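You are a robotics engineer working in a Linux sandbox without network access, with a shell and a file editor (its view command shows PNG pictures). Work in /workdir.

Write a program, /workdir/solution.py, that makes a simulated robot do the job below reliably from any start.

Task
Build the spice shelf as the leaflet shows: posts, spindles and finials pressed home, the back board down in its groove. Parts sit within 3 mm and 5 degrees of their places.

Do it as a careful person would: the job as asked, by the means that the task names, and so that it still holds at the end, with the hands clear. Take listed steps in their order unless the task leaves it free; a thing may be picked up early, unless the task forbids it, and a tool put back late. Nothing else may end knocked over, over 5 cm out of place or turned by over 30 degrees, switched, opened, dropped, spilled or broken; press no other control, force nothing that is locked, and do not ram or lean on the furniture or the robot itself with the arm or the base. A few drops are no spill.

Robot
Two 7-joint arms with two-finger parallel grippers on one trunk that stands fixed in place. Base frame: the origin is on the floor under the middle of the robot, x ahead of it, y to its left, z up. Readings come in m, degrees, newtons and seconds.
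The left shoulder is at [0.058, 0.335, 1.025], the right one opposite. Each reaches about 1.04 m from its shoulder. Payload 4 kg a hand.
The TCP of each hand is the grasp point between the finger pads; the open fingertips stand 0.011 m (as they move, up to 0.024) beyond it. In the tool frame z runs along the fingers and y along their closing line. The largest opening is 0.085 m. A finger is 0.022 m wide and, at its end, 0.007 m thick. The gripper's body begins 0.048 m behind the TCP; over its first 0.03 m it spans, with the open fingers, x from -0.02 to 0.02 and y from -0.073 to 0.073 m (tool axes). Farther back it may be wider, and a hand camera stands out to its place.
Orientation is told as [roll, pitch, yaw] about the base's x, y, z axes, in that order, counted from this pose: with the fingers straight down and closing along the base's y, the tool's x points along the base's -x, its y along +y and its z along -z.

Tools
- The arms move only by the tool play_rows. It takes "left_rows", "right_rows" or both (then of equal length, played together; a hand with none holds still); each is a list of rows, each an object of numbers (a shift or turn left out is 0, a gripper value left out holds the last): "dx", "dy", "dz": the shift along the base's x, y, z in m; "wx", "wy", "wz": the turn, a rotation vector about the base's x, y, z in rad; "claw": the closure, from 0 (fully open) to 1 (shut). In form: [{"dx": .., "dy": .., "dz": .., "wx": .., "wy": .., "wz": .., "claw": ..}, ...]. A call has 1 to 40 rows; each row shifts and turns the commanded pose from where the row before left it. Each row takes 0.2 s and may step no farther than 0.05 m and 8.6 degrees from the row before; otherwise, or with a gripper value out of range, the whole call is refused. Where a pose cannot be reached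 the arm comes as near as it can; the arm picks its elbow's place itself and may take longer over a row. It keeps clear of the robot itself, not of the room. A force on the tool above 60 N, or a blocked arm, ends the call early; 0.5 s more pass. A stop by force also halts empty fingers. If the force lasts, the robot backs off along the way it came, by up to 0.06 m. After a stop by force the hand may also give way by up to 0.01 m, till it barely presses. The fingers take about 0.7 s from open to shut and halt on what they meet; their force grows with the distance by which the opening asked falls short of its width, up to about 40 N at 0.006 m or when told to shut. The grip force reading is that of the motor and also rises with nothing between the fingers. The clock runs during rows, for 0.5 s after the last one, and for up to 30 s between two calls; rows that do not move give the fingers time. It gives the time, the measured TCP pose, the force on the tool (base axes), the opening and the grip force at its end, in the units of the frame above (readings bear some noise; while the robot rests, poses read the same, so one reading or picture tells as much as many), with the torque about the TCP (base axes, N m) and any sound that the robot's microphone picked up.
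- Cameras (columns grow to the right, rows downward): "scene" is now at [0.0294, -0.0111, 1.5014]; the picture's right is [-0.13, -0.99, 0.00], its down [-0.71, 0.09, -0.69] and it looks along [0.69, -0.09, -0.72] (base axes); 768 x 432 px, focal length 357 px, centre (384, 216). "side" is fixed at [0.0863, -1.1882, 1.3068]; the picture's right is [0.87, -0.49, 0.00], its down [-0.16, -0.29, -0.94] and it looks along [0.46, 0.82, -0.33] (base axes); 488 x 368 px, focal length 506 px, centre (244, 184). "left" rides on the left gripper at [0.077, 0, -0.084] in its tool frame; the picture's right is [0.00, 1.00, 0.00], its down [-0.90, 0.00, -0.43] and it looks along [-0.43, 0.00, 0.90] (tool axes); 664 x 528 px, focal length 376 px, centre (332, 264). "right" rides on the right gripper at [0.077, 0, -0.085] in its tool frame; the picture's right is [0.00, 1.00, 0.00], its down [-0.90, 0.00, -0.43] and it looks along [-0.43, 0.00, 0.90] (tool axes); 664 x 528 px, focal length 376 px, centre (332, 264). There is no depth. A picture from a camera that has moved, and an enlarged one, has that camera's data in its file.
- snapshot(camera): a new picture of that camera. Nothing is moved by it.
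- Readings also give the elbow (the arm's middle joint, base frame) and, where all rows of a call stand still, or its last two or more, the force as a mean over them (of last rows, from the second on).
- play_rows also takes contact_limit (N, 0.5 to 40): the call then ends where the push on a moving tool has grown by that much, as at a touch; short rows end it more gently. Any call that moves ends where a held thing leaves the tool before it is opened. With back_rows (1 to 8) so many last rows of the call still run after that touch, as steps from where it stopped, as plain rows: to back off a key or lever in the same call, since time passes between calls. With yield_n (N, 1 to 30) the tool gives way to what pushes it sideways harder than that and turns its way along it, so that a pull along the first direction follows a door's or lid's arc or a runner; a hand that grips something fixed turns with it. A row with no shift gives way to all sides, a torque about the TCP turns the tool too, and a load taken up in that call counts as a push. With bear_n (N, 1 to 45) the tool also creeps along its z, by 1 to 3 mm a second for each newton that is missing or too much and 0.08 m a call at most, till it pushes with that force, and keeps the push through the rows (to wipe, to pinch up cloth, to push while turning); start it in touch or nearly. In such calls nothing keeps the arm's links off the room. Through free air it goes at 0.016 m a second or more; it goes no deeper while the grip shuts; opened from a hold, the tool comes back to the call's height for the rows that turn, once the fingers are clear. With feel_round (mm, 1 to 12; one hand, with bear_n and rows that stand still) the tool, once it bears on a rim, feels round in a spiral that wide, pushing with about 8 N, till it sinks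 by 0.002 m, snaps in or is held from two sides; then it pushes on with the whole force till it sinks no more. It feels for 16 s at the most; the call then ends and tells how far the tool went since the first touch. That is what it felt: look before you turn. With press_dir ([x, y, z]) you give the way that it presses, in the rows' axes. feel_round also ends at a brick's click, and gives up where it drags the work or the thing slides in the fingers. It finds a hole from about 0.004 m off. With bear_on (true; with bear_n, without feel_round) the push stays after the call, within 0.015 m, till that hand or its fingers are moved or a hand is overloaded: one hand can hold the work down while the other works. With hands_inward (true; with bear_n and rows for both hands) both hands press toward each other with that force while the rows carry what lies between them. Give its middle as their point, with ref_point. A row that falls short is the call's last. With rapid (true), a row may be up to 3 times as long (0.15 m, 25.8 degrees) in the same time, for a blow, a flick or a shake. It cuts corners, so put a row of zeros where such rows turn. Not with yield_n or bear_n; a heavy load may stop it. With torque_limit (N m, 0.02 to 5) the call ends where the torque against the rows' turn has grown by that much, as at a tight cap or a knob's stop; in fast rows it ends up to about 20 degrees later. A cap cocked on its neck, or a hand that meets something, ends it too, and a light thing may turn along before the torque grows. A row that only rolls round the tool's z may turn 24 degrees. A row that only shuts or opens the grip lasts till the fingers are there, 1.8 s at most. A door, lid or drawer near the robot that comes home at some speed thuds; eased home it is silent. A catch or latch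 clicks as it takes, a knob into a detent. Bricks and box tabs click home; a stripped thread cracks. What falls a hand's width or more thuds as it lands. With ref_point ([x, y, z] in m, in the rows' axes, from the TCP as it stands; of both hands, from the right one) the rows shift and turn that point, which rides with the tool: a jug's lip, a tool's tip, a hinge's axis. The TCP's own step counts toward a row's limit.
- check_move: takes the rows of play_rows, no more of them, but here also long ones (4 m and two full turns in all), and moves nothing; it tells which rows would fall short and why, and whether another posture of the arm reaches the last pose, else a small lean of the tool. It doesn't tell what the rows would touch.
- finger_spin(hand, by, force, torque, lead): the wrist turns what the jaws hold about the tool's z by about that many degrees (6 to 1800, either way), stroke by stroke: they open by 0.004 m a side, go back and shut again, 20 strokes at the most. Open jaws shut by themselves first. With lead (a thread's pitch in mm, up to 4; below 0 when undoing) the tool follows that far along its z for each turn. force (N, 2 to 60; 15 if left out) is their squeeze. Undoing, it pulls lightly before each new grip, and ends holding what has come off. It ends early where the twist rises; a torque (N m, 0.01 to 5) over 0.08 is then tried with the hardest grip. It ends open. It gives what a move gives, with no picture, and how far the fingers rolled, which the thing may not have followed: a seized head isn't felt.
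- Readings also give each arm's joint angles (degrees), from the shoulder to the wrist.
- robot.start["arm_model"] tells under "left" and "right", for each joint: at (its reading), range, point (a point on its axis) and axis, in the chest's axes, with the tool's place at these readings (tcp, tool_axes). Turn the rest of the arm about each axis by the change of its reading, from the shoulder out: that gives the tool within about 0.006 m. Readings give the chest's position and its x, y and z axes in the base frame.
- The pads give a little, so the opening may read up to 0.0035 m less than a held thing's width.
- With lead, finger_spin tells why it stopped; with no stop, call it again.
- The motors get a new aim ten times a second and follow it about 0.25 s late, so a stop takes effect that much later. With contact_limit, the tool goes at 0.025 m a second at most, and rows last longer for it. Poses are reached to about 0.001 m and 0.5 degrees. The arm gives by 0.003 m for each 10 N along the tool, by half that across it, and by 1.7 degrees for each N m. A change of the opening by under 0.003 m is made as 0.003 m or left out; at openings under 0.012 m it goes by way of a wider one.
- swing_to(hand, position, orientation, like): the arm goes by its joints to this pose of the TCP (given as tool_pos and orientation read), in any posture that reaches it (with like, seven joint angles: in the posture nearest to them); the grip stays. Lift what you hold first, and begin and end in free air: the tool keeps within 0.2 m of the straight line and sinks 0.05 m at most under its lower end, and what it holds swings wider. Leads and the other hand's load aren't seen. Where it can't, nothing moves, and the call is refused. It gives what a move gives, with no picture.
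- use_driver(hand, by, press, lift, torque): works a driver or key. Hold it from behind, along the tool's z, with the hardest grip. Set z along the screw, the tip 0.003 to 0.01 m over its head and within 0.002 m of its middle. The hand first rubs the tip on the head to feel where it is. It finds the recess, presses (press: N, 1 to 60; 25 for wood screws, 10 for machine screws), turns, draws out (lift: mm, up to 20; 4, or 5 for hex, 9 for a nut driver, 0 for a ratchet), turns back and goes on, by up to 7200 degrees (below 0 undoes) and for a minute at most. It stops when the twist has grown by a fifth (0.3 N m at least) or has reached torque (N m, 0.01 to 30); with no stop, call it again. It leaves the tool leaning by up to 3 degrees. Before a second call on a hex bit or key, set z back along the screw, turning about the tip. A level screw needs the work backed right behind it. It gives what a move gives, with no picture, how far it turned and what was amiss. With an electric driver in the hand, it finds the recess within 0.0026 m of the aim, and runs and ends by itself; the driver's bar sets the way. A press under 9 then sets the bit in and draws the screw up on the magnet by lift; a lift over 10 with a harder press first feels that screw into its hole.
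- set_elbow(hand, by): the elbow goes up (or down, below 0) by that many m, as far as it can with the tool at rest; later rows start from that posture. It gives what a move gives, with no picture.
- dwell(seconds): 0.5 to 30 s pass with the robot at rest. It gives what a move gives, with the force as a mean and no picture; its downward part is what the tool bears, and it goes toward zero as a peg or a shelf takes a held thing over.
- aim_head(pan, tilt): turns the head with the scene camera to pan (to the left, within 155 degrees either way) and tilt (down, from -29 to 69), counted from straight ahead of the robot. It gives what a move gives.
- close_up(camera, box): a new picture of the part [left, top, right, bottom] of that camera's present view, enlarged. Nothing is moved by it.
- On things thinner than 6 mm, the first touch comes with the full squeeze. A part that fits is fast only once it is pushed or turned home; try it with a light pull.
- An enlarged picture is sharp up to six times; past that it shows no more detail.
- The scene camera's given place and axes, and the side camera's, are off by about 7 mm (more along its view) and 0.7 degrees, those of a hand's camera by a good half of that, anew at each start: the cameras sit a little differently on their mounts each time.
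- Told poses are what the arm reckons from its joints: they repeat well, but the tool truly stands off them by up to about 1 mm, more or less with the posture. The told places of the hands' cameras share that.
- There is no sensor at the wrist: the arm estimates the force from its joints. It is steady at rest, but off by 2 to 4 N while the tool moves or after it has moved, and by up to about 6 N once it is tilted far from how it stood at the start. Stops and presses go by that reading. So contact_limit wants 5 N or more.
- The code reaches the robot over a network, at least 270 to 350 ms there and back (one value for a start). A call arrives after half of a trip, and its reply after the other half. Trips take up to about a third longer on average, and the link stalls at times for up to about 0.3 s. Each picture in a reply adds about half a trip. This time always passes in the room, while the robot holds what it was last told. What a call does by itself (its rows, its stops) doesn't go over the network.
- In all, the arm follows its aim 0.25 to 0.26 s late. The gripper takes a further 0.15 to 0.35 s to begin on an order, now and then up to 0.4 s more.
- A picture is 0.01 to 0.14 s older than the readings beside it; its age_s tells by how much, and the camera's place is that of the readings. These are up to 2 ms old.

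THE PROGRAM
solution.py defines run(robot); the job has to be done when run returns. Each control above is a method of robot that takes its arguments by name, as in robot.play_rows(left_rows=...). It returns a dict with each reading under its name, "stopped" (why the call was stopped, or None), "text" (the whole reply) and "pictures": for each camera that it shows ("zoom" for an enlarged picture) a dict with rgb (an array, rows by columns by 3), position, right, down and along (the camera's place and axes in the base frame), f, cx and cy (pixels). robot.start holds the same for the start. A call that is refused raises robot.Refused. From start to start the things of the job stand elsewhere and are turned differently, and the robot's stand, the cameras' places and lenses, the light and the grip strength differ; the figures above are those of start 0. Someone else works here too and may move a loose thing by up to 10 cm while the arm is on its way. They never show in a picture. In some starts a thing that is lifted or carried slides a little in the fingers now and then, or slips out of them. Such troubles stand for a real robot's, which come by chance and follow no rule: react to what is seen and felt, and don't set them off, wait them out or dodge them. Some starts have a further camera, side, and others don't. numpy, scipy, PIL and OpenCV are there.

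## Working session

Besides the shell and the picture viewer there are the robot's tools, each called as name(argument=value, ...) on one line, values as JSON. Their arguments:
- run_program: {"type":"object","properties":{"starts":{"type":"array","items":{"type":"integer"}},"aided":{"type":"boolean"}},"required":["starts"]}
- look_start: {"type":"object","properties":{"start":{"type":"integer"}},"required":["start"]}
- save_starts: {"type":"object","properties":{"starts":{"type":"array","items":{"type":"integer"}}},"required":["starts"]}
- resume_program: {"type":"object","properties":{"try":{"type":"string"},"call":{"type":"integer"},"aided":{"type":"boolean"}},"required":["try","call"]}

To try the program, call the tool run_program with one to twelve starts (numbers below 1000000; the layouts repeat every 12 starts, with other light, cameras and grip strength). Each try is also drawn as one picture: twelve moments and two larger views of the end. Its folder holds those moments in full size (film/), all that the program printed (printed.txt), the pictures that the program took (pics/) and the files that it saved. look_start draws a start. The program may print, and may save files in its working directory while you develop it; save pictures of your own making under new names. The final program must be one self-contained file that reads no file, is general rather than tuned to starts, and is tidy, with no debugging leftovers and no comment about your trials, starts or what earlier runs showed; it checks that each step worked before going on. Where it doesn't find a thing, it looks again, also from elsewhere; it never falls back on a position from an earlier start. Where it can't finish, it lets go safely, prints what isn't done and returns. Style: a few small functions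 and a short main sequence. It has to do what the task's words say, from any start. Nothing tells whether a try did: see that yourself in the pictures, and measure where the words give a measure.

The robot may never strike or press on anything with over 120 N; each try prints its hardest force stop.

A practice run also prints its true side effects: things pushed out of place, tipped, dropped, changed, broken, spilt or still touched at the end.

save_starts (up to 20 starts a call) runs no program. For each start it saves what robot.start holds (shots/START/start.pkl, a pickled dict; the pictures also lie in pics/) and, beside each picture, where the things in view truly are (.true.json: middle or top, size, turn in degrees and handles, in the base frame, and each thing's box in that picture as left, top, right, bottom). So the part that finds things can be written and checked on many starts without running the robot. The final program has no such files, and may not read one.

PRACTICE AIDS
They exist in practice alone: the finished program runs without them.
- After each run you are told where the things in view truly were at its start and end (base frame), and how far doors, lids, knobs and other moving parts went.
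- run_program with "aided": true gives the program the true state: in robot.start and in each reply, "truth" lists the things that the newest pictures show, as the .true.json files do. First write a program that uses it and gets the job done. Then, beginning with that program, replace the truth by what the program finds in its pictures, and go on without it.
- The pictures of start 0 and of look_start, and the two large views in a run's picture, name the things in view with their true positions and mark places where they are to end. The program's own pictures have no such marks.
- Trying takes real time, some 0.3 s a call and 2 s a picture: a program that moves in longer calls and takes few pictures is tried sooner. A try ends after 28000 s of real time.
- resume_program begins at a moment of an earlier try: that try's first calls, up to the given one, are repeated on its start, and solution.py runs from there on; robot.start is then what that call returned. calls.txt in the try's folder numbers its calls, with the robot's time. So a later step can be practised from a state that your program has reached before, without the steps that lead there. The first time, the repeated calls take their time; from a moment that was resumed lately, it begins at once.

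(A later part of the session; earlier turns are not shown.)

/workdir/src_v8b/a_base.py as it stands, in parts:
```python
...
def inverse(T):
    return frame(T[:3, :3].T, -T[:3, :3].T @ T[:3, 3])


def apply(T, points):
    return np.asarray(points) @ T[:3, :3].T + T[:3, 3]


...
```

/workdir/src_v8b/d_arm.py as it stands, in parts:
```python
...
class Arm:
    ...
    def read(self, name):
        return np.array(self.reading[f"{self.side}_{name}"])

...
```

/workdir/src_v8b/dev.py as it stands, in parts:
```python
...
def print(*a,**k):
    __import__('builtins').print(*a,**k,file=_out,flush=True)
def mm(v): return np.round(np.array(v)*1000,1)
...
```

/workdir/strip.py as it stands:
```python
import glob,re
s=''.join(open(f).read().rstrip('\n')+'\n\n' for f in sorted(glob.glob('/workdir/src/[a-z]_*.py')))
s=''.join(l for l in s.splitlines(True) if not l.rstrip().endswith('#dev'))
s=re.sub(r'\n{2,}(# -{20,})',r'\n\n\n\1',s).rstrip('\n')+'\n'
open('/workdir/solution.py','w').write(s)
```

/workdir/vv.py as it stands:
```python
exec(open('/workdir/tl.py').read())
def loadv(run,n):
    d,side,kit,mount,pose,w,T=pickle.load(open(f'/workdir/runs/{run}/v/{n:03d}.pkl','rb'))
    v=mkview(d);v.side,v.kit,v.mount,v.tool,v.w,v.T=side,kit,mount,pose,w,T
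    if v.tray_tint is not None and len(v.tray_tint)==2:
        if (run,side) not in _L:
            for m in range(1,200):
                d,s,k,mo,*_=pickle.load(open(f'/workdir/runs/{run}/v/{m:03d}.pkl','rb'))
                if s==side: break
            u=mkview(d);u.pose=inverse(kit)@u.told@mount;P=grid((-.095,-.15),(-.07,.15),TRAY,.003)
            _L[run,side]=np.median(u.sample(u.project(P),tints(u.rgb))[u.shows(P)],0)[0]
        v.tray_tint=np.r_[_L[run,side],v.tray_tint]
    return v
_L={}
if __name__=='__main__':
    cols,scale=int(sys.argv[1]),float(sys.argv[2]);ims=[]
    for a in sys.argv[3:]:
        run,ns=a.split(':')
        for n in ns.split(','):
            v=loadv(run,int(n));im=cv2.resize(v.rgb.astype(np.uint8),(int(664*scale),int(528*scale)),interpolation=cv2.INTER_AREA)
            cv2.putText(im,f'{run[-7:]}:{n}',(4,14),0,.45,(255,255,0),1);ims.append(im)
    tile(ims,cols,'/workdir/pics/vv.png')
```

```bash
cd /workdir && grep -n "PLAN rail" runs/032_start792/log.txt; n=$(grep -n "PLAN rail" runs/032_start792/log.txt | head -1 | cut -d: -f1); sed -n "$n,+62p" runs/032_start792/log.txt | grep -v "^      \|holes" | sed -E 's/ off \[[^]]*\] \[[^]]*\]//; s/ q \[[^]]*\]//' | cut -c1-210
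```

```text
556:PLAN rail right direct w20 cost 1.3 part [-110.    1.    0.] [0. 0. 1.] 
586:PLAN rail right relay w17 cost 6.5 part [-125.   -0.    3.] [ 1.    0.01 -0.  ] 
626:PLAN rail right direct w20 cost 1.0 part [-120.    1.    0.] [0. 0. 1.] 
PLAN rail right direct w20 cost 1.3 part [-110.    1.    0.] [0. 0. 1.] 
   pick p[-110    1   14] tilt 0 az 0 cam az 90 z 0.0 | place p[-38   0  66] tilt 0 az 0 cam az 90 z 0.0 | hold [ 0.   0.  20.5]
    grip r t 607.9 p [-50.4  -9.5 171.1] F [-0.7 -1.  -1.3] w 34.6
    play r t 612.1 p [-108.6    0.2   64.9] F [ 0.3 -0.4 -0.5] w 34.6
    view 53 | rail [-124    0    4] tilt 90
  shift [0. 0. 0.]
    play r t 614.3 p [-109.9    0.3   44.7] F [-0.9 -1.5 -0.7] w 34.6
    play r t 616.0 p [-108.9    0.9   36.9] F [-0.8 -0.9  1.4] w 34.6 stopped in row 2 (right hand): the force on the tool changed by as much as was asked; the commanded pose now lies on the row's line, as far 
    grip r t 617.1 p [-108.8    1.1   37. ] F [-0.7 -0.9  0.9] w 34.6
    play r t 619.1 p [-109.2    0.4  107. ] F [-0.2 -1.  -0.7] w 34.6
    play r t 623.2 p [-110.5  -10.3  170.5] F [-0.4 -1.8 -0.5] w 34.6
    grip r t 625.0 p [-110.5  -10.3  170.4] F [-0.5 -1.9 -0.4] w 85.3
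    view 54
    play r t 628.0 p [-228.9  -12.8  171. ] F [-0.7 -1.   0.2] w 85.3
    view 55
    play r t 631.6 p [-10.5  -9.3 170.4] F [-0.7 -1.5 -0.6] w 85.3
    view 56
  RAIL 56 [-124.7   -0.     3. ] [-1. 90.  1.] [(array([-124.,    0.,    4.]), 90)]
PLAN rail right relay w17 cost 6.5 part [-125.   -0.    3.] [ 1.    0.01 -0.  ] 
   pick p[-121    0   17] tilt 15 az -180 cam az 91 z 0.0 | place p[-116    0   17] tilt 35 az 0 cam az 90 z 0.0 | hold [ 0.  -5.8 16.1]
    grip r t 645.7 p [-10.5  -9.6 170.6] F [-0.9 -2.3 -0.8] w 22.3
    play r t 650.3 p [-107.8    0.2   65.9] F [ 0.  -1.5 -0.2] w 22.3
    view 57 | rail [-124    0    4] tilt 90
  shift [0. 0. 0.]
    play r t 652.5 p [-113.2    0.9   45.9] F [ 0.  -1.2  0. ] w 22.3
    play r t 655.0 p [-121.4   -0.3   16.9] F [-0.4 -1.3  0.7] w 22.3
    grip r t 656.6 p [-121.3   -0.3   16.8] F [-0.5 -1.4  0.7] w 11.9
  took 11.9 [ 0.3 -5.8 15.7]
    play r t 660.0 p [-115.5   -0.5   42.1] F [-0.4 -1.8 -1.1] w 11.9
    play r t 662.2 p [-116.7   -0.3   16.1] F [-0.4 -0.9  1.1] w 11.9
    grip r t 663.7 p [-116.6   -0.1   16.4] F [-0.5 -0.9  1.7] w 24.5
    play r t 665.7 p [-157.1   -0.1   74.2] F [ 1.9 -1.1 -0.1] w 24.5
    play r t 669.6 p [-109.1  -10.4  171. ] F [-0.4 -1.   0. ] w 24.5
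    grip r t 671.4 p [-109.1  -10.4  171.2] F [-0.4 -0.9  0.1] w 85.3
    view 58
    play r t 674.5 p [-229.4  -13.2  171.1] F [ 0.4 -1.   0.9] w 85.3
    view 59
    play r t 678.1 p [-10.4  -9.6 170. ] F [-1.9  0.2 -0.1] w 85.3
    view 60
```

```bash
cd /workdir && grep -h "  RAIL" runs/0{2,3}*_start*/log.txt -H | sed 's/runs\///; s/\/log.txt: *RAIL//; s/array//g' | tr -s ' ' | cut -c1-140 | grep -v "^02[123]" 
```

```text
024_start602 52 [-109.9 -0. -0. ] [-0. 0. -1.] [(([-109., -0., 0.]), 0)]
024_start607 47 [-109.6 -0. 0. ] [ 0. 0. -0.] [(([-110., 2., 0.]), 0)]
030_start767 26 [-176.9 -0. -19.4] [-0. 89. 0.] [(([-181., -38., -24.]), 0)]
030_start768 49 [-110.8 2. 0. ] [-0. 0. -1.] [(([-112., 1., -0.]), 0)]
031_start773 42 [-111.8 -0. -0. ] [ 0. 0. -0.] [(([-111., 1., 1.]), 0)]
032_start791 53 [-180.4 -0. -24. ] [0. 0. 0.] [(([-180., -1., -24.]), 0)]
032_start792 56 [-124.7 -0. 3. ] [-1. 90. 1.] [(([-124., 0., 4.]), 90)]
032_start792 60 [-120.6 -2. 0. ] [ 0. -0. -1.] [(([-120., 0., 0.]), 180)]
```

```bash
cd /workdir && python3 - <<'E'
exec(open('/workdir/vv.py').read().split("if __name__")[0])
for n in range(26,54):
    v=loadv('032_start792',n)
    for t in v.T:
        if 'rail' in t['name']: print(n,mm(apply(inverse(v.kit),t['centre'])).round(),t['tilt'],end=' | ')
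E
n=$(grep -n "SURVEY 32" runs/032_start792/log.txt | head -1 | cut -d: -f1); echo; sed -n "$n,+200p" runs/032_start792/log.txt | grep -A16 "PLAN spindle.*-7[0-9]\." | grep -v "^      \|holes" | sed -E 's/ off \[[^]]*\] \[[^]]*\]//; s/ q \[[^]]*\]//' | cut -c1-210 | head -40
```

```text
26 [-109.   -0.    0.] 0 | 27 [-109.    0.    0.] 0 | 28 [-109.    0.    0.] 0 | 29 [-109.    0.    0.] 0 | 30 [-109.    0.    0.] 0 | 31 [-109.    0.    0.] 0 | 32 [-109.    0.    0.] 0 | 33 [-109.    1.    0.] 0 | 34 [-124.    1.    4.] 90 | 35 [-124.    1.    4.] 90 | 36 [-124.    1.    4.] 90 | 37 [-124.    0.    4.] 90 | 38 [-124.    0.    4.] 90 | 39 [-124.    0.    4.] 90 | 40 [-124.    1.    4.] 90 | 41 [-124.    1.    4.] 90 | 42 [-124.    1.    4.] 90 | 43 [-123.    0.    4.] 90 | 44 [-123.    0.    4.] 90 | 45 [-123.    0.    4.] 90 | 46 [-125.    1.    3.] 90 | 47 [-125.    1.    3.] 90 | 48 [-125.    1.    3.] 90 | 49 [-124.    0.    3.] 90 | 50 [-124.    0.    3.] 90 | 51 [-125.    0.    3.] 90 | 52 [-124.    0.    4.] 90 | 53 [-124.    0.    4.] 90 | 
PLAN spindle right relay w14 cost 9.9 part [-76. -72.  -2.] [0.91 0.18 0.38] 
   pick p[-79 -72  16] tilt 22 az 11 cam az 11 z 0.4 | place p[ -90 -224    7] tilt 0 az 152 cam az -92 z -0.0 | hold [-35.    0.   18.2]
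  unwind [ 80.  78.  85.  81. -32.  63. -69.]
    play r t 341.5 p [ -33.5 -218.9  420.1] F [ 0.8 -1.  -0.9] w 85.3
    swing r t 342.6 p [ -33.5 -218.9  419.9] F [ 0.9 -0.9 -0.9] w 85.3
  unwound [ 38.  10.  49.  97. -33.  25.  30.]
    grip r t 344.6 p [ -33.5 -218.9  419.9] F [ 0.9 -0.9 -1. ] w 24.8
    play r t 348.5 p [-79.2 -72.7  65.3] F [ 0.1 -2.2 -0.1] w 24.8
    view 33 | spindle [-75 -71  -3] tilt 65
  shift [-0.3  0.1  0. ]
  shift [-0.3  0.1  0. ]
    play r t 350.5 p [-78.9 -72.7  46.8] F [ 0.4 -1.4 -0.8] w 24.8
    play r t 353.0 p [-78.9 -72.3  16.3] F [ 0.5 -2.   0.7] w 24.8
    grip r t 354.6 p [-78.8 -72.2  16.5] F [ 0.6 -2.   0.7] w 12.2
  took 12.2 [-35.6   0.   18.3]
    play r t 361.0 p [ -90.5 -224.5   32.1] F [-2.  -1.5  0.8] w 12.2
```

```bash
cd /workdir; ls; python3 strip.py && python3 lint.py; wc solution.py
```

```text
__pycache__
build.sh
cal1.py
cal2.py
chk.py
ed.py
ev.sh
exp1.py
exp10.py
exp11.py
exp12.py
exp13.py
exp14.py
exp15.py
exp16.py
exp2.py
exp3.py
exp4.py
exp5.py
exp6.py
exp7.py
exp8.py
exp9.py
handm.py
inject.py
last.sh
lay
lg.sh
lib0.py
lint.py
meas.py
meas2.py
mont.py
pics
runs
shots
solution.py
solution_v6_clean.py
src
src_v1
src_v2
src_v3
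src_v3b
src_v4
src_v5
src_v5b
src_v6
src_v7a
src_v7b
src_v7c
src_v8
src_v8b
start0
strip.py
sum.py
t1.py
t2.py
t3.py
t4.py
t5.py
t6.py
t7.py
t7b.py
t8.py
t_loc.py
tcal.py
tcal2.py
tcal3.py
tcal4.py
tcov.py
tdet.py
tf.py
tfar.py
tfar2.py
tfar3.py
tfar4.py
tfar5.py
tgap.py
tl.py
tleaf.py
tleaf2.py
tleaf3.py
tplan.py
tposts.py
trail.py
trail2.py
tstage.py
tstat.py
tsur.py
ttri.py
vv.py
unused run
attrs never read []
1695 lines
 1694  9971 80549 solution.py
```

```bash
cd /workdir && sed -n 1,560p solution.py
```

```text
"""Builds the spice shelf of the leaflet: posts, spindles, rail, finials and back board.

Everything is reckoned in the kit's frame: the origin is the middle of the shelf board's top,
x points from the rail toward the back board, y along the shelf to the left and z up (metres).
"""
import collections
import contextlib
import itertools
import re

import cv2
import numpy as np
from scipy.ndimage import gaussian_filter1d
from scipy.optimize import least_squares, minimize
from scipy.spatial.transform import Rotation

X, Y, Z = np.eye(3)


class Unfinished(Exception):
    """A step can't be done."""


class Dropped(Exception):
    """The part has left the fingers."""


# ---------------------------------------------------------------- the kit's dimensions

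SHELF_HEIGHT, TRAY, TABLE = 0.77, -0.018, -0.030
HOLE_Y = np.array([-0.162, -0.12, -0.08, -0.04, 0.0, 0.04, 0.08, 0.12, 0.162])
HOLES = np.array([[-0.038, y, 0.0] for y in HOLE_Y])
HOLE_RADII = np.where(abs(HOLE_Y) > 0.15, 0.005, 0.0032)
SHOULDER, RAIL_THICKNESS, GROOVE_DEPTH = 0.045, 0.012, 0.01
RAIL_HOLES = HOLES * Y + RAIL_THICKNESS * Z
RAIL_RADII = np.where(abs(HOLE_Y) > 0.15, 0.0045, 0.0036)
RAIL_REST, RAIL_HOME = np.array([-0.11, 0, -0.006]), np.array([-0.038, 0, SHOULDER])
BOARD_REST, BOARD_HOME = np.array([0.11, 0, TRAY]), np.array([0.0375, 0, -GROOVE_DEPTH])
SPINDLE_RESTS = np.array([(-0.04, y, -0.006) for y in (0.232, 0.278, 0.324, 0.37)]
                         + [(0.035, y, -0.006) for y in (0.255, 0.301, 0.347)])
# Boxes as x from, x to, y from, y to, top. First those that a part can lie on: the shelf, the tray, the
# table, the holders, the cleats and the blocks. Then the pegs.
FLOORS = np.array(
    [(-0.055, 0.055, -0.18, 0.18, 0), (-0.145, 0.145, -0.42, 0.42, TRAY), (-1, 1, -1, 1, TABLE),
     (0.02, 0.05, -0.36, -0.24, -0.006), (-0.055, -0.025, 0.21, 0.392, -0.006), (0.02, 0.05, 0.233, 0.369, -0.006),
     (-0.02, 0.02, -0.194, 0.194, -0.006)]
    + [(-0.068, 0.068, y - 0.023, y + 0.023, -0.006) for y in (-0.127, 0.127)]
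    + [(-0.132, -0.088, y - 0.008, y + 0.008, -0.006) for y in (-0.06, 0.06)]
    + [(0.088, 0.132, y - 0.012, y + 0.012, 0.002) for y in (-0.12, 0.12)])
FIXTURES = np.r_[FLOORS, [(-0.045, -0.039, y - 0.003, y + 0.003, -0.009) for y in (-0.27, -0.33)]]


# ---------------------------------------------------------------- geometry

def unit(v):
    return v / np.linalg.norm(v, axis=-1, keepdims=True)


def turn(rotvec):
    return Rotation.from_rotvec(rotvec).as_matrix()


def rotvec(R):
    return Rotation.from_matrix(R).as_rotvec()


def frame(R=np.eye(3), p=(0, 0, 0)):
    T = np.eye(4)
    T[:3, :3], T[:3, 3] = R, p
    return T


def inverse(T):
    return frame(T[:3, :3].T, -T[:3, :3].T @ T[:3, 3])


def apply(T, points):
    return np.asarray(points) @ T[:3, :3].T + T[:3, 3]


def shifted(T, by):
    return frame(T[:3, :3], T[:3, 3] + by)


def withdrawn(tool, distance):
    """The tool's pose drawn upward, in the plane between its fingers."""
    return shifted(tool, distance * unit(Z - tool[2, 1] * tool[:3, 1]))


def pivoted(T, rotation, point):
    return frame(turn(rotation), point) @ shifted(T, -point)


def heading(degrees):
    return np.array([np.cos(np.radians(degrees)), np.sin(np.radians(degrees)), 0.0])


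def azimuth_of(v):
    return np.degrees(np.arctan2(v[1], v[0]))


def leaning(azimuth, tilt, roll=0.0):
    """Tool axes with the fingers leaning toward azimuth; at roll 0 the camera is on top."""
    a, t, r = np.radians([azimuth, tilt, roll])
    return turn(a * Z) @ turn(-t * Y) @ np.diag([1.0, -1, -1]) @ turn(r * Z)


def corners(x0, x1, y0, y1, z0, z1):
    return np.array(list(itertools.product((x0, x1), (y0, y1), (z0, z1))))


def floor_under(points, floors=FLOORS):
    x0, x1, y0, y1, top = np.transpose(floors)
    x, y = points[..., :1], points[..., 1:2]
    return np.where((x0 < x) & (x < x1) & (y0 < y) & (y < y1), top, TABLE).max(-1)


OAK = np.array([corners(*box[:4] + 0.0015 * np.array([-1, 1, -1, 1]), TRAY, box[4]) for box in FLOORS if box[4] > TRAY])
PLAIN_OAK = np.array([corners(*box[:4] + 0.003 * np.array([1, -1, 1, -1]), box[4], box[4])
                      for box in np.r_[[(-0.055, 0.032, -0.18, 0.18, 0)], FLOORS[3:6]]])


class View:
    """A picture with its camera's pose (right, down, along, position)."""

    def __init__(self, picture, correct=lambda T: T):
        axes = np.stack([picture["right"], picture["down"], picture["along"]], 1)
        self.told = frame(Rotation.from_matrix(axes).as_matrix(), picture["position"])
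        self.pose = correct(self.told)
        self.f, self.centre = picture["f"], np.array([picture["cx"], picture["cy"]])
        self.rgb = np.asarray(picture["rgb"], np.float32)
        self.size = np.array(self.rgb.shape[1::-1])

    @property
    def eye(self):
        return self.pose[:3, 3]

    def project(self, points, pose=None):
        q = apply(inverse(self.pose if pose is None else pose), points)
        return self.centre + self.f * q[..., :2] / np.maximum(q[..., 2:], 1e-3)

    def shows(self, points, border=3):
        uv = self.project(points)
        return ((uv > border) & (uv < self.size - border)).all(-1)

    def spot(self, pixel, height):
        """The point at a height that a pixel shows."""
        ray = self.pose[:3, :3] @ np.r_[(pixel - self.centre) / self.f, 1]
        return self.eye + ray * (height - self.eye[2]) / ray[2]

    def sample(self, uv, image=None):
        uv = np.asarray(uv, np.float32) - 0.5
        return cv2.remap(self.rgb if image is None else image, uv[..., 0], uv[..., 1],
                         cv2.INTER_LINEAR, borderMode=cv2.BORDER_REPLICATE)


def grid(low, high, z, step):
    xs, ys = (np.arange(a, b, step) for a, b in zip(low, high))
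    return np.stack(np.broadcast_arrays(xs[:, None], ys[None], z), -1)


def tints(rgb):
    """Brightness, redness and yellowness on a log scale: light and colour cast only shift them."""
    r, g, b = np.moveaxis(np.log(rgb + 6.0), -1, 0)
    return np.stack([(r + g) / 2, r - g, g - b], -1).astype(np.float32)


# ---------------------------------------------------------------- finding the kit

def kit_template(points):
    """Redness and yellowness of the kit at points of its plane, seen from the robot's side."""
    x, y = points[..., 0], abs(points[..., 1])
    tint = np.zeros(x.shape + (2,), np.float32)
    tint[(abs(x + 0.015) < 0.143) & (y < 0.412)] = 0.21, 0.29
    tint[(abs(x + 0.007) < 0.062) & (y < 0.18)] = 0.31, 0.23
    tint[(abs(x + 0.11) < 0.014) & (y < 0.176)] = 0.31, 0.23
    tint[(x > 0.095) & (x < 0.19 - 1.2 * y ** 2) & (y < 0.17)] = -0.05, 0.33
    return tint


def match_kit(view, height):
    """The kit's pose that fits a head picture (base frame) best, and how well it fits."""
    step, best = 0.005, (-1.0, None)
    floor = grid((-0.4, -1.4), (1.5, 1.4), height, step)
    seen = view.sample(view.project(floor), tints(view.rgb))[..., 1:].copy()
    seen[~view.shows(floor)] = 0
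    around = grid((-0.52, -0.52), (0.52, 0.52), 0, step)
    for yaw in np.radians(np.arange(-90, 91, 3)):
        points = around @ turn(yaw * Z)
        mask = ((abs(points[..., 0]) < 0.2) & (abs(points[..., 1]) < 0.47)).astype(np.float32)
        model = kit_template(points)
        model = (model - model[mask > 0].mean(0)) * mask[..., None]
        sums = [cv2.matchTemplate(c, mask, cv2.TM_CCORR)
                for c in (seen[..., 0], seen[..., 1], (seen ** 2).sum(-1))]
        spread = sums[2] - (sums[0] ** 2 + sums[1] ** 2) / mask.sum()
        score = cv2.matchTemplate(seen, model, cv2.TM_CCORR) / np.sqrt(
            (model ** 2).sum() * np.maximum(spread, 0.005 * mask.sum()))
        i, j = np.unravel_index(score.argmax(), score.shape)
        if score[i, j] > best[0]:
            best = score[i, j], frame(turn(yaw * Z), floor[i, j] + (0.52, 0.52, 0))
    return best


def find_kit(robot):
    """The kit's rough pose in the base frame; the head looks round for it if need be."""
    picture = robot.start["pictures"]["scene"]
    for pan in (0, 40, -40, 0):
        score, kit = match_kit(View(picture), SHELF_HEIGHT)
        if score > 0.5:
            return kit
        robot.aim_head(pan=pan, tilt=45)
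        picture = robot.snapshot(camera="scene")["pictures"]["scene"]
    raise Unfinished("the kit can't be found")


def find_rim(view, centre, radius, search):
    """The middle of the dark round hole nearest to centre, in its plane; None if it is hidden."""
    step = radius / 12
    points = centre + grid(*np.outer([-1, 1], [search + 1.6 * radius] * 2), 0, step)
    if not view.shows(centre, border=12):
        return None
    red = np.ascontiguousarray(view.rgb[..., 0])
    apart = np.hypot(*np.mgrid[-18:19, -18:19]) / 12
    inner, outer = (apart < 1) & (apart > 0.4), (apart > 1) & (apart < 1.5)
    kernel = (outer / outer.sum() - inner / inner.sum()).astype(np.float32)
    contrast = cv2.matchTemplate(np.log(view.sample(view.project(points), red) + 8), kernel, cv2.TM_CCORR)
    i, j = np.unravel_index(contrast.argmax(), contrast.shape)
    if contrast[i, j] < 0.2:
        return None
    centre = points[i + 18, j + 18]
    rays = np.array([heading(a) for a in range(0, 360, 8)])
    basis = np.c_[rays[:, :2], np.ones(len(rays))]
    radii = radius + np.linspace(-0.0013, 0.0013, 53)
    for _ in range(2):
        lines = view.sample(view.project(centre + rays[:, None] * radii[:, None]), red)
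        rise = np.maximum(gaussian_filter1d(lines, 2, order=1), 0) ** 4 + 1e-9
        edge = rise @ radii / rise.sum(1)
        fit = least_squares(lambda c: basis @ c - edge * 1e3, [0, 0, radius * 1e3], loss="cauchy", f_scale=0.1)
        centre = centre + np.r_[fit.x[:2], 0] / 1e3
    round_enough = np.percentile(abs(fit.fun), 80) < 0.2 and abs(fit.x[2] / 1e3 - radius) < 0.0007
    return centre if round_enough else None


def find_holes(view, holes, radii, search):
    """Those of the holes that a picture shows, and their pixels."""
    rims = [find_rim(view, hole, radius, search) for hole, radius in zip(holes, radii)]
    seen = [i for i, rim in enumerate(rims) if rim is not None]
    return holes[seen], view.project(np.reshape([rims[i] for i in seen], (-1, 3)))


def fit_holes(view, holes, pixels, slack):
    """The motion that lays holes onto their pixels; slack is its likely shift and turn about their middle."""
    def motion(v):
        return frame(turn(v[3:]), holes.mean(0) + v[:3]) @ frame(p=-holes.mean(0))

    def misses(v):
        return np.r_[(view.project(apply(motion(v * slack), holes)) - pixels).ravel() / 0.4, v]

    return motion(least_squares(misses, np.zeros(6), loss="soft_l1").x * slack)


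def dark_spots(view):
    """How much each pixel looks like the middle of a small hole."""
    red, radius = np.log(view.rgb[..., 0] + 8), view.f * 0.003 / view.eye[2]
    spots = cv2.GaussianBlur(red, (0, 0), 1.6 * radius) - cv2.GaussianBlur(red, (0, 0), 0.7 * radius)
    return np.clip(spots, 0, 0.25)


def match_holes(views, holes, low, high, most_yaw):
    """The turn, and the shift within bounds, that lay a pattern of holes onto those in hand pictures."""
    maps = [cv2.dilate(dark_spots(view), np.ones((5, 5), np.uint8)) for view in views]
    best, yaws = (-1.0, None), np.radians(np.arange(-most_yaw, most_yaw + 0.1, 0.5))
    for yaw, height in itertools.product(yaws, np.arange(low[2], high[2], 0.005)):
        shifts = grid(low[:2], high[:2], height, 0.002).reshape(-1, 1, 3)
        points = holes @ turn(yaw * Z).T + shifts
        score = sum(view.sample(view.project(points), spots) * view.shows(points)
                    for view, spots in zip(views, maps)).sum(1)
        if score.max() > best[0]:
            best = score.max(), frame(turn(yaw * Z), shifts[score.argmax(), 0])
    return best[1]


def find_shelf(view):
    """The shelf's pose in a hand picture. Its row of holes also fits one place further along, but for their sizes."""
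    doubt = np.array([0.06, 0.036, 0.03])
    pose = match_holes([view], np.r_[HOLES, RAIL_HOLES + RAIL_REST], -doubt, doubt + 0.001 * Z, 4)
    return max((pose @ frame(p=y * Y) for y in (0, -0.04, 0.04)),
               key=lambda pose: len(find_holes(view, apply(pose, HOLES), HOLE_RADII, 0.01)[0]))


# ---------------------------------------------------------------- the turned parts

class Kind:
    """A part's shape in its own frame. solids: convex pieces, by their corners; boxes: they take it in;
    core: balls that fill it; tint: its brightness, redness and yellowness (least, most) over those of the tray."""

    def __init__(self, name, solids, boxes, tint=()):
        self.name, self.solids, self.boxes, self.tint = name, np.array(solids), np.array(boxes), np.array(tint)
        self.length, self.centre = np.ptp(self.solids, axis=(0, 1)).max(), self.solids[..., 2].mean()
        self.points = np.array([point for box in self.boxes.reshape(-1, 3, 2) for point in itertools.product(
            *(np.linspace(low, high, 2 + int((high - low) / 0.016)) for low, high in box))])
        self.core = np.pad(self.points, ((0, 0), (0, 1)))

    def middle(self, pose):
        return apply(pose, Z * self.centre)


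class Turned(Kind):
    """profile: (height, radius) in mm from the lower end; pin: how far that end goes into its
    hole; grips: heights at which it may be held; sockets: places where it can stand."""

    def __init__(self, name, count, profile, pin, grips, sockets, tint):
        height, radius = np.array(profile).T / 1e3
        rings = radius[:, None, None] * [heading(a) for a in range(0, 360, 15)] + height[:, None, None] * Z
        r, thin, top = radius.max(), radius[-2 if pin else -1], height[-1]
        super().__init__(name, np.concatenate([rings[:-1], rings[1:]], 1),
                         [(-r, r, -r, r, pin, min(pin + SHOULDER, top)), (-thin, thin, -thin, thin, 0, top)], tint)
        along = np.linspace(0, top, 200)
        self.centre = np.average(along, weights=np.interp(along, height, radius) ** 2)
        self.count, self.pin, self.grips, self.sockets, self.radius = count, pin, grips, sockets, r
        along = np.arange(0.003, top - 0.002, 0.001)
        self.stations = along - self.centre
        self.radii = np.where((along > pin) & (along < pin + SHOULDER), r, thin)
        self.core = np.c_[np.outer(along, Z), np.interp(along, height, radius)]

    def standing(self, point):
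        return frame(p=point - self.pin * Z)

    def laid(self, middle, axis):
        axis, across = unit(axis), unit(np.cross(Z, axis) + 1e-9 * Y)
        return frame(np.stack([np.cross(across, axis), across, axis], 1), middle - axis * self.centre)

    def lying(self, point, azimuth):
        """Its pose with its middle over a point, bridging whatever is under it."""
        least = floor_under(point + self.stations[:, None] * heading(azimuth)) + self.radii
        behind, ahead = np.ix_(self.stations < 0, self.stations > 0)
        slope = (least[ahead] - least[behind]) / (self.stations[ahead] - self.stations[behind])
        height = least[behind] - slope * self.stations[behind]
        return self.laid(np.r_[point[:2], height.max()], heading(azimuth) + slope.flat[height.argmax()] * Z)

    def plainest(self, pose):
        """The pose in which it simply lies or stands in a socket, if that is all but the same as a measured one."""
        ends = np.outer([0, self.length], Z)
        plain = [self.lying(self.middle(pose), azimuth_of(pose[:3, 2])), *map(self.standing, self.sockets)]
        return next((T for T in plain if abs(apply(T, ends) - apply(pose, ends)).max() < 0.0035), pose)


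POST = Turned(
    "post", 2, pin=0.009, grips=(0.04, 0.046, 0.032, 0.024, 0.052, 0.013), sockets=HOLES[[8, 0]],
    profile=[(0, 3.3), (1.8, 4.75), (9, 4.75), (9, 10), (17, 10), (20, 8), (31.5, 9.8), (43, 8), (46, 10),
             (54, 10), (54, 4), (73, 4), (76, 2.3)],
    tint=[(-9, 9), (0.08, 0.6), (-0.25, 0.3)])
SPINDLE = Turned(
    "spindle", 7, pin=0.009, grips=(0.03, 0.025, 0.052, 0.011), sockets=np.r_[SPINDLE_RESTS, HOLES],
    profile=[(0, 1.7), (2, 3), (9, 3), (9, 6.5), (13, 6.5), (15, 4.6), (19, 6), (25, 6.8), (34, 5.9),
             (45.5, 4.4), (49.5, 6.5), (54, 6.5), (54, 3), (60.5, 3), (63, 1.6)],
    tint=[(-0.8, 9), (-0.18, 0.0), (-0.23, -0.025)])
FINIAL = Turned(
    "finial", 2, pin=0.0, grips=(0.0125,), sockets=POST.sockets + (SHOULDER + RAIL_THICKNESS) * Z,
    profile=[(0, 8), (3, 8), (4, 7.2), (8.5, 9.3), (12.5, 10), (17.5, 8.7), (22, 5)],
    tint=[(-9, 9), (-0.2, 0.4), (0.3, 3.0)])
SPINDLE_ROW = Kind("spindles", np.concatenate([apply(SPINDLE.standing(hole), SPINDLE.solids) for hole in HOLES[1:-1]]),
                   SPINDLE.boxes, SPINDLE.tint)
RAIL_BOX = (-0.01, 0.01, -0.176, 0.176, 0, RAIL_THICKNESS)
RAIL = Kind("rail", [corners(*RAIL_BOX)], [RAIL_BOX], POST.tint)
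BOARD = Kind("back board", [[(x, 0.165 * y, z) for x in (-0.004, 0.004) for y in np.linspace(-1, 1, 13)
                             for z in (0, 0.066 + 0.022 * np.cos(y * np.pi / 2))]],
             [(-0.004, 0.004, -y, y, 0, top) for y, top in ((0.165, 0.074), (0.125, 0.083), (0.07, 0.088))],
             [(-9, 9), (-0.45, -0.15), (-0.17, 0.25)])
EASEL = turn(np.pi / 6 * Y)
LEAFLET = Kind("leaflet", [corners(0, 0, -0.21, 0.21, 0, 0.3), corners(0, 0.194, -0.21, 0.21, 0, 0) @ EASEL],
               [(0, 0.17, -0.21, 0.21, 0, 0.3)], [(-9, 9), (-0.18, -0.04), (-9, 9)])
LEAFLET_ROOM = Kind("room for the leaflet", LEAFLET.solids,
                    [(x, 0.5, -0.33, 0.33, -0.06, top) for x, top in ((0.165, 0.03), (0.185, 0.09), (0.21, 0.25))])


class Part:
    def __init__(self, kind, pose):
        self.kind, self.pose, self.built = kind, pose, False

    @property
    def middle(self):
        return self.kind.middle(self.pose)

    @property
    def level(self):
        """True if it stands upright or lies flat."""
        return self.pose[2, 2] > 0.999 or abs(self.pose[2, 2]) < 0.001


def resting(kind, pose):
    """A pose raised or lowered till the part touches what is under it."""
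    points = apply(pose, kind.points)
    return shifted(pose, (floor_under(points) - points[:, 2]).max() * Z)


def covered(view, solids):
    """The pixels that some convex solids cover: the window round them, and a mask of it."""
    uv = view.project(solids)
    low = np.clip(uv.min((0, 1)) - 12, 0, view.size - 2).astype(int)
    high = np.clip(uv.max((0, 1)) + 12, low + 2, view.size).astype(int)
    fine = np.zeros(4 * (high - low)[::-1], np.uint8)
    for points in np.clip(4 * (uv - low), -3e4, 3e4).astype(np.int32):
        cv2.fillConvexPoly(fine, cv2.convexHull(points), 255)
    mask = cv2.resize(fine, tuple((high - low).tolist()), interpolation=cv2.INTER_AREA)
    return np.s_[low[1]:high[1], low[0]:high[0]], mask / np.float32(255)


def region(view, solids):
    whole = np.zeros(view.rgb.shape[:2], bool)
    window, mask = covered(view, solids)
    whole[window] = mask > 0
    return whole


def slopes(image, blur):
    """Each pixel's squared slope, and the cosine and sine of twice its direction times that."""
    image = cv2.GaussianBlur(image.astype(np.float32), (0, 0), blur)
    gx, gy = (np.atleast_3d(cv2.Sobel(image, -1, *order, scale=1 / 8)) for order in ((1, 0), (0, 1)))
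    xx, yy, xy = ((a * b).sum(-1) for a, b in ((gx, gx), (gy, gy), (gx, gy)))
    return xx + yy, np.stack([xx - yy, 2 * xy], -1)


class Evidence:
    """What a picture says for and against a part at a pose: by its colour and by its outline.
    A post has the colour of the shelf and the holders; on those it shows as a rough patch."""

    def __init__(self, view, kind):
        self.view, self.kind = view, kind
        tint = tints(cv2.GaussianBlur(view.rgb, (0, 0), 1.0)) - view.tray_tint
        inside = np.minimum(tint - kind.tint[:, 0], kind.tint[:, 1] - tint).min(-1)
        self.votes = np.clip(inside / 0.04, -1, 1).astype(np.float32)
        if kind is FINIAL:
            self.votes = cv2.morphologyEx(self.votes, cv2.MORPH_CLOSE, np.ones((int(view.f / 75) | 1,) * 2))
        weights, blur = ((0.5, 3, 3), 1.6) if kind is SPINDLE else ((1, 2, 1), 1.2)
        power, directions = slopes(tints(view.rgb) * weights, blur)
        if kind is POST:
            patch = np.ones((int(0.0045 * view.f / view.eye[2]) | 1,) * 2)
            rough = np.clip(cv2.morphologyEx(np.sqrt(power), cv2.MORPH_CLOSE, patch) / 0.012 - 2, -1, 1)
            most = np.where(region(view, PLAIN_OAK) & ~view.hidden, rough, ~region(view, OAK))
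            self.votes = np.minimum(self.votes, most)
        if kind is RAIL:
            self.votes = np.minimum(self.votes, ~region(view, OAK))
        self.votes[view.hidden & ((self.votes < 0) | (kind is SPINDLE))] = 0
        self.edges = directions / (cv2.dilate(power, np.ones((5, 5))) + 0.015 ** 2)[..., None]

    def outline(self, pose):
        return covered(self.view, apply(pose, self.kind.solids))

    def terms(self, pose):
        """The sum of the colour votes and the length of outline that lies on edges; the most of both."""
        window, mask = self.outline(pose)
        power, directions = slopes(mask, 1.2)
        length = np.sqrt(power)
        along = (directions * self.edges[window]).sum(-1) / (length + 1e-3)
        return np.array([[(self.votes[window] * mask).sum(), along.sum()], [mask.sum(), length.sum()]])

    def score(self, pose):
        middle = self.kind.middle(pose)
        weight = 0.012 * self.view.f / np.linalg.norm(middle - self.view.eye)
        return self.terms(pose)[0] @ (1, weight)

    def quality(self, pose):
        found, most = self.terms(pose)
        return found / (most + 1)

    def accepts(self, pose):
        colour, edge = self.quality(pose)
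        in_view = self.view.shows(self.kind.middle(pose), border=15)
        return in_view and min(colour, edge) > 0.28 and colour + 3 * edge > 1.4

    def blank(self, part):
        """Takes a part that is accounted for out of the picture; one of another colour may hide what is sought."""
        window, mask = covered(self.view, apply(part.pose, part.kind.solids))
        hidden = cv2.dilate(mask, np.ones((5, 5))) > 0
        if part.kind is self.kind or (part.kind, self.kind) == (RAIL, POST):
            self.votes[window][hidden], self.edges[window][hidden] = 0, 0
        self.votes[window][hidden] = self.votes[window][hidden].clip(0)

    def likeness(self, azimuth):
        """For each pixel, roughly how well a part fits that lies there and points this way."""
        middle = self.view.spot(self.view.centre, 0)
        window, mask = self.outline(self.kind.laid(middle, heading(azimuth)))
        power, directions = slopes(mask, 1.2)
        length = np.sqrt(power)
        kernel = np.dstack([mask / mask.sum(), 3 * directions / (length[..., None] + 1e-3) / length.sum()])
        anchor = (self.view.centre - (window[1].start, window[0].start)).astype(int).tolist()
        return sum(cv2.filter2D(image, -1, kernel[..., i].copy(), anchor=anchor, borderType=cv2.BORDER_CONSTANT)
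                   for i, image in enumerate([self.votes, *cv2.split(self.edges)]))

    def ridge(self, points):
        """How much each point stands out as the middle of something of the part's colour and thickness."""
        radius = self.view.f * self.kind.radius / self.view.eye[2]
        ridges = cv2.GaussianBlur(self.votes, (0, 0), 0.4 * radius) - cv2.GaussianBlur(self.votes, (0, 0), 2 * radius)
        return self.view.sample(self.view.project(points), ridges)

    def refine(self, pose):
        """Slides and turns a part on the level till it fits best."""
        def nudged(v):
            return shifted(pivoted(pose, v[2] * Z, self.kind.middle(pose)), v * (1, 1, 0))

        return nudged(climb(lambda v: self.score(nudged(v)), np.zeros(3), [0.002, 0.002, 0.003 / self.kind.length]))


def climb(score, start, steps):
    for size in (1, 0.3):
        simplex = start + size * np.r_[np.zeros((1, len(steps))), np.diag(steps)]
        start = minimize(lambda v: -score(v), start, method="Nelder-Mead",
                         options={"initial_simplex": simplex, "maxfev": 15 * len(steps)}).x
    return start


def settled(view, kind, pixel, azimuth):
    """The pose of a lying part whose middle a pixel shows."""
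    height = kind.radius
    for _ in range(3):
        pose = kind.lying(view.spot(pixel, height), azimuth)
        height = kind.middle(pose)[2]
    return pose


def fitted(evidence, pose):
    """Fits a part to the picture from a pose; one that lies is laid anew on what is under it."""
    view, kind, pose = evidence.view, evidence.kind, evidence.refine(pose)
    if pose[2, 2] > 0.9:
        return pose
    return evidence.refine(settled(view, kind, view.project(kind.middle(pose)), azimuth_of(pose[:3, 2])))


def mean_quality(evidences, pose):
    return np.mean([evidence.quality(pose) for evidence in evidences], 0)


def triangulate(evidences, point, span, hints=()):
    """The pose of a part that lies or leans anyhow near a point, from pictures taken from several sides; hints
    are parts as one picture has shown them. A guess is the part's middle and a third of its length along its axis."""
    kind, chance = evidences[0].kind, np.random.default_rng(0)

    def score(guess):
        return sum(evidence.score(kind.laid(guess[:3], guess[3:])) for evidence in evidences)

    def ranked(guesses):
        guesses[:, 3:] = unit(guesses[:, 3:]) * kind.length / 3
        points = guesses[:, None, :3] + (kind.core[::5, 2:3] - kind.centre) * unit(guesses[:, None, 3:])
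        ridges = np.array([evidence.ridge(points) for evidence in evidences])
        return guesses[np.argsort(-(ridges.min(0) + ridges.mean(0)) @ kind.core[::5, 3])]

    middles = point * (1, 1, 0) + chance.uniform((-span, -span, TABLE), (span, span, 0.04), (30000, 3))
    guesses, peaks = ranked(np.c_[middles, chance.normal(size=middles.shape)])[:1000], []
    while len(guesses) and len(peaks) < 3:
        near = np.linalg.norm(guesses[:, :3] - guesses[0, :3], axis=1) < 0.03
        group, guesses = guesses[near], guesses[~near]
        for spread in (0.006, 0.003, 0.0015):
            group = ranked(chance.choice(group[:20], 1000) + chance.normal(0, spread, (1000, 6)))
        peaks.append(climb(score, group[0], [0.002] * 6))
    peaks += [climb(score, np.r_[hint.middle, hint.pose[:3, 2] * kind.length / 3], [0.002] * 6) for hint in hints]
    best = max(peaks, key=lambda guess: mean_quality(evidences, kind.laid(guess[:3], guess[3:])) @ (1, 3))
    ends = [climb(score, climb(score, np.r_[best[:3], way * best[3:]], [0.002] * 6), [0.001] * 6) for way in (1, -1)]
    best = max(ends, key=lambda guess: score(guess) * (1 + 0.03 * (unit(guess[3:])[2] > 0.85)))
    return kind.plainest(kind.laid(best[:3], best[3:]))
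```

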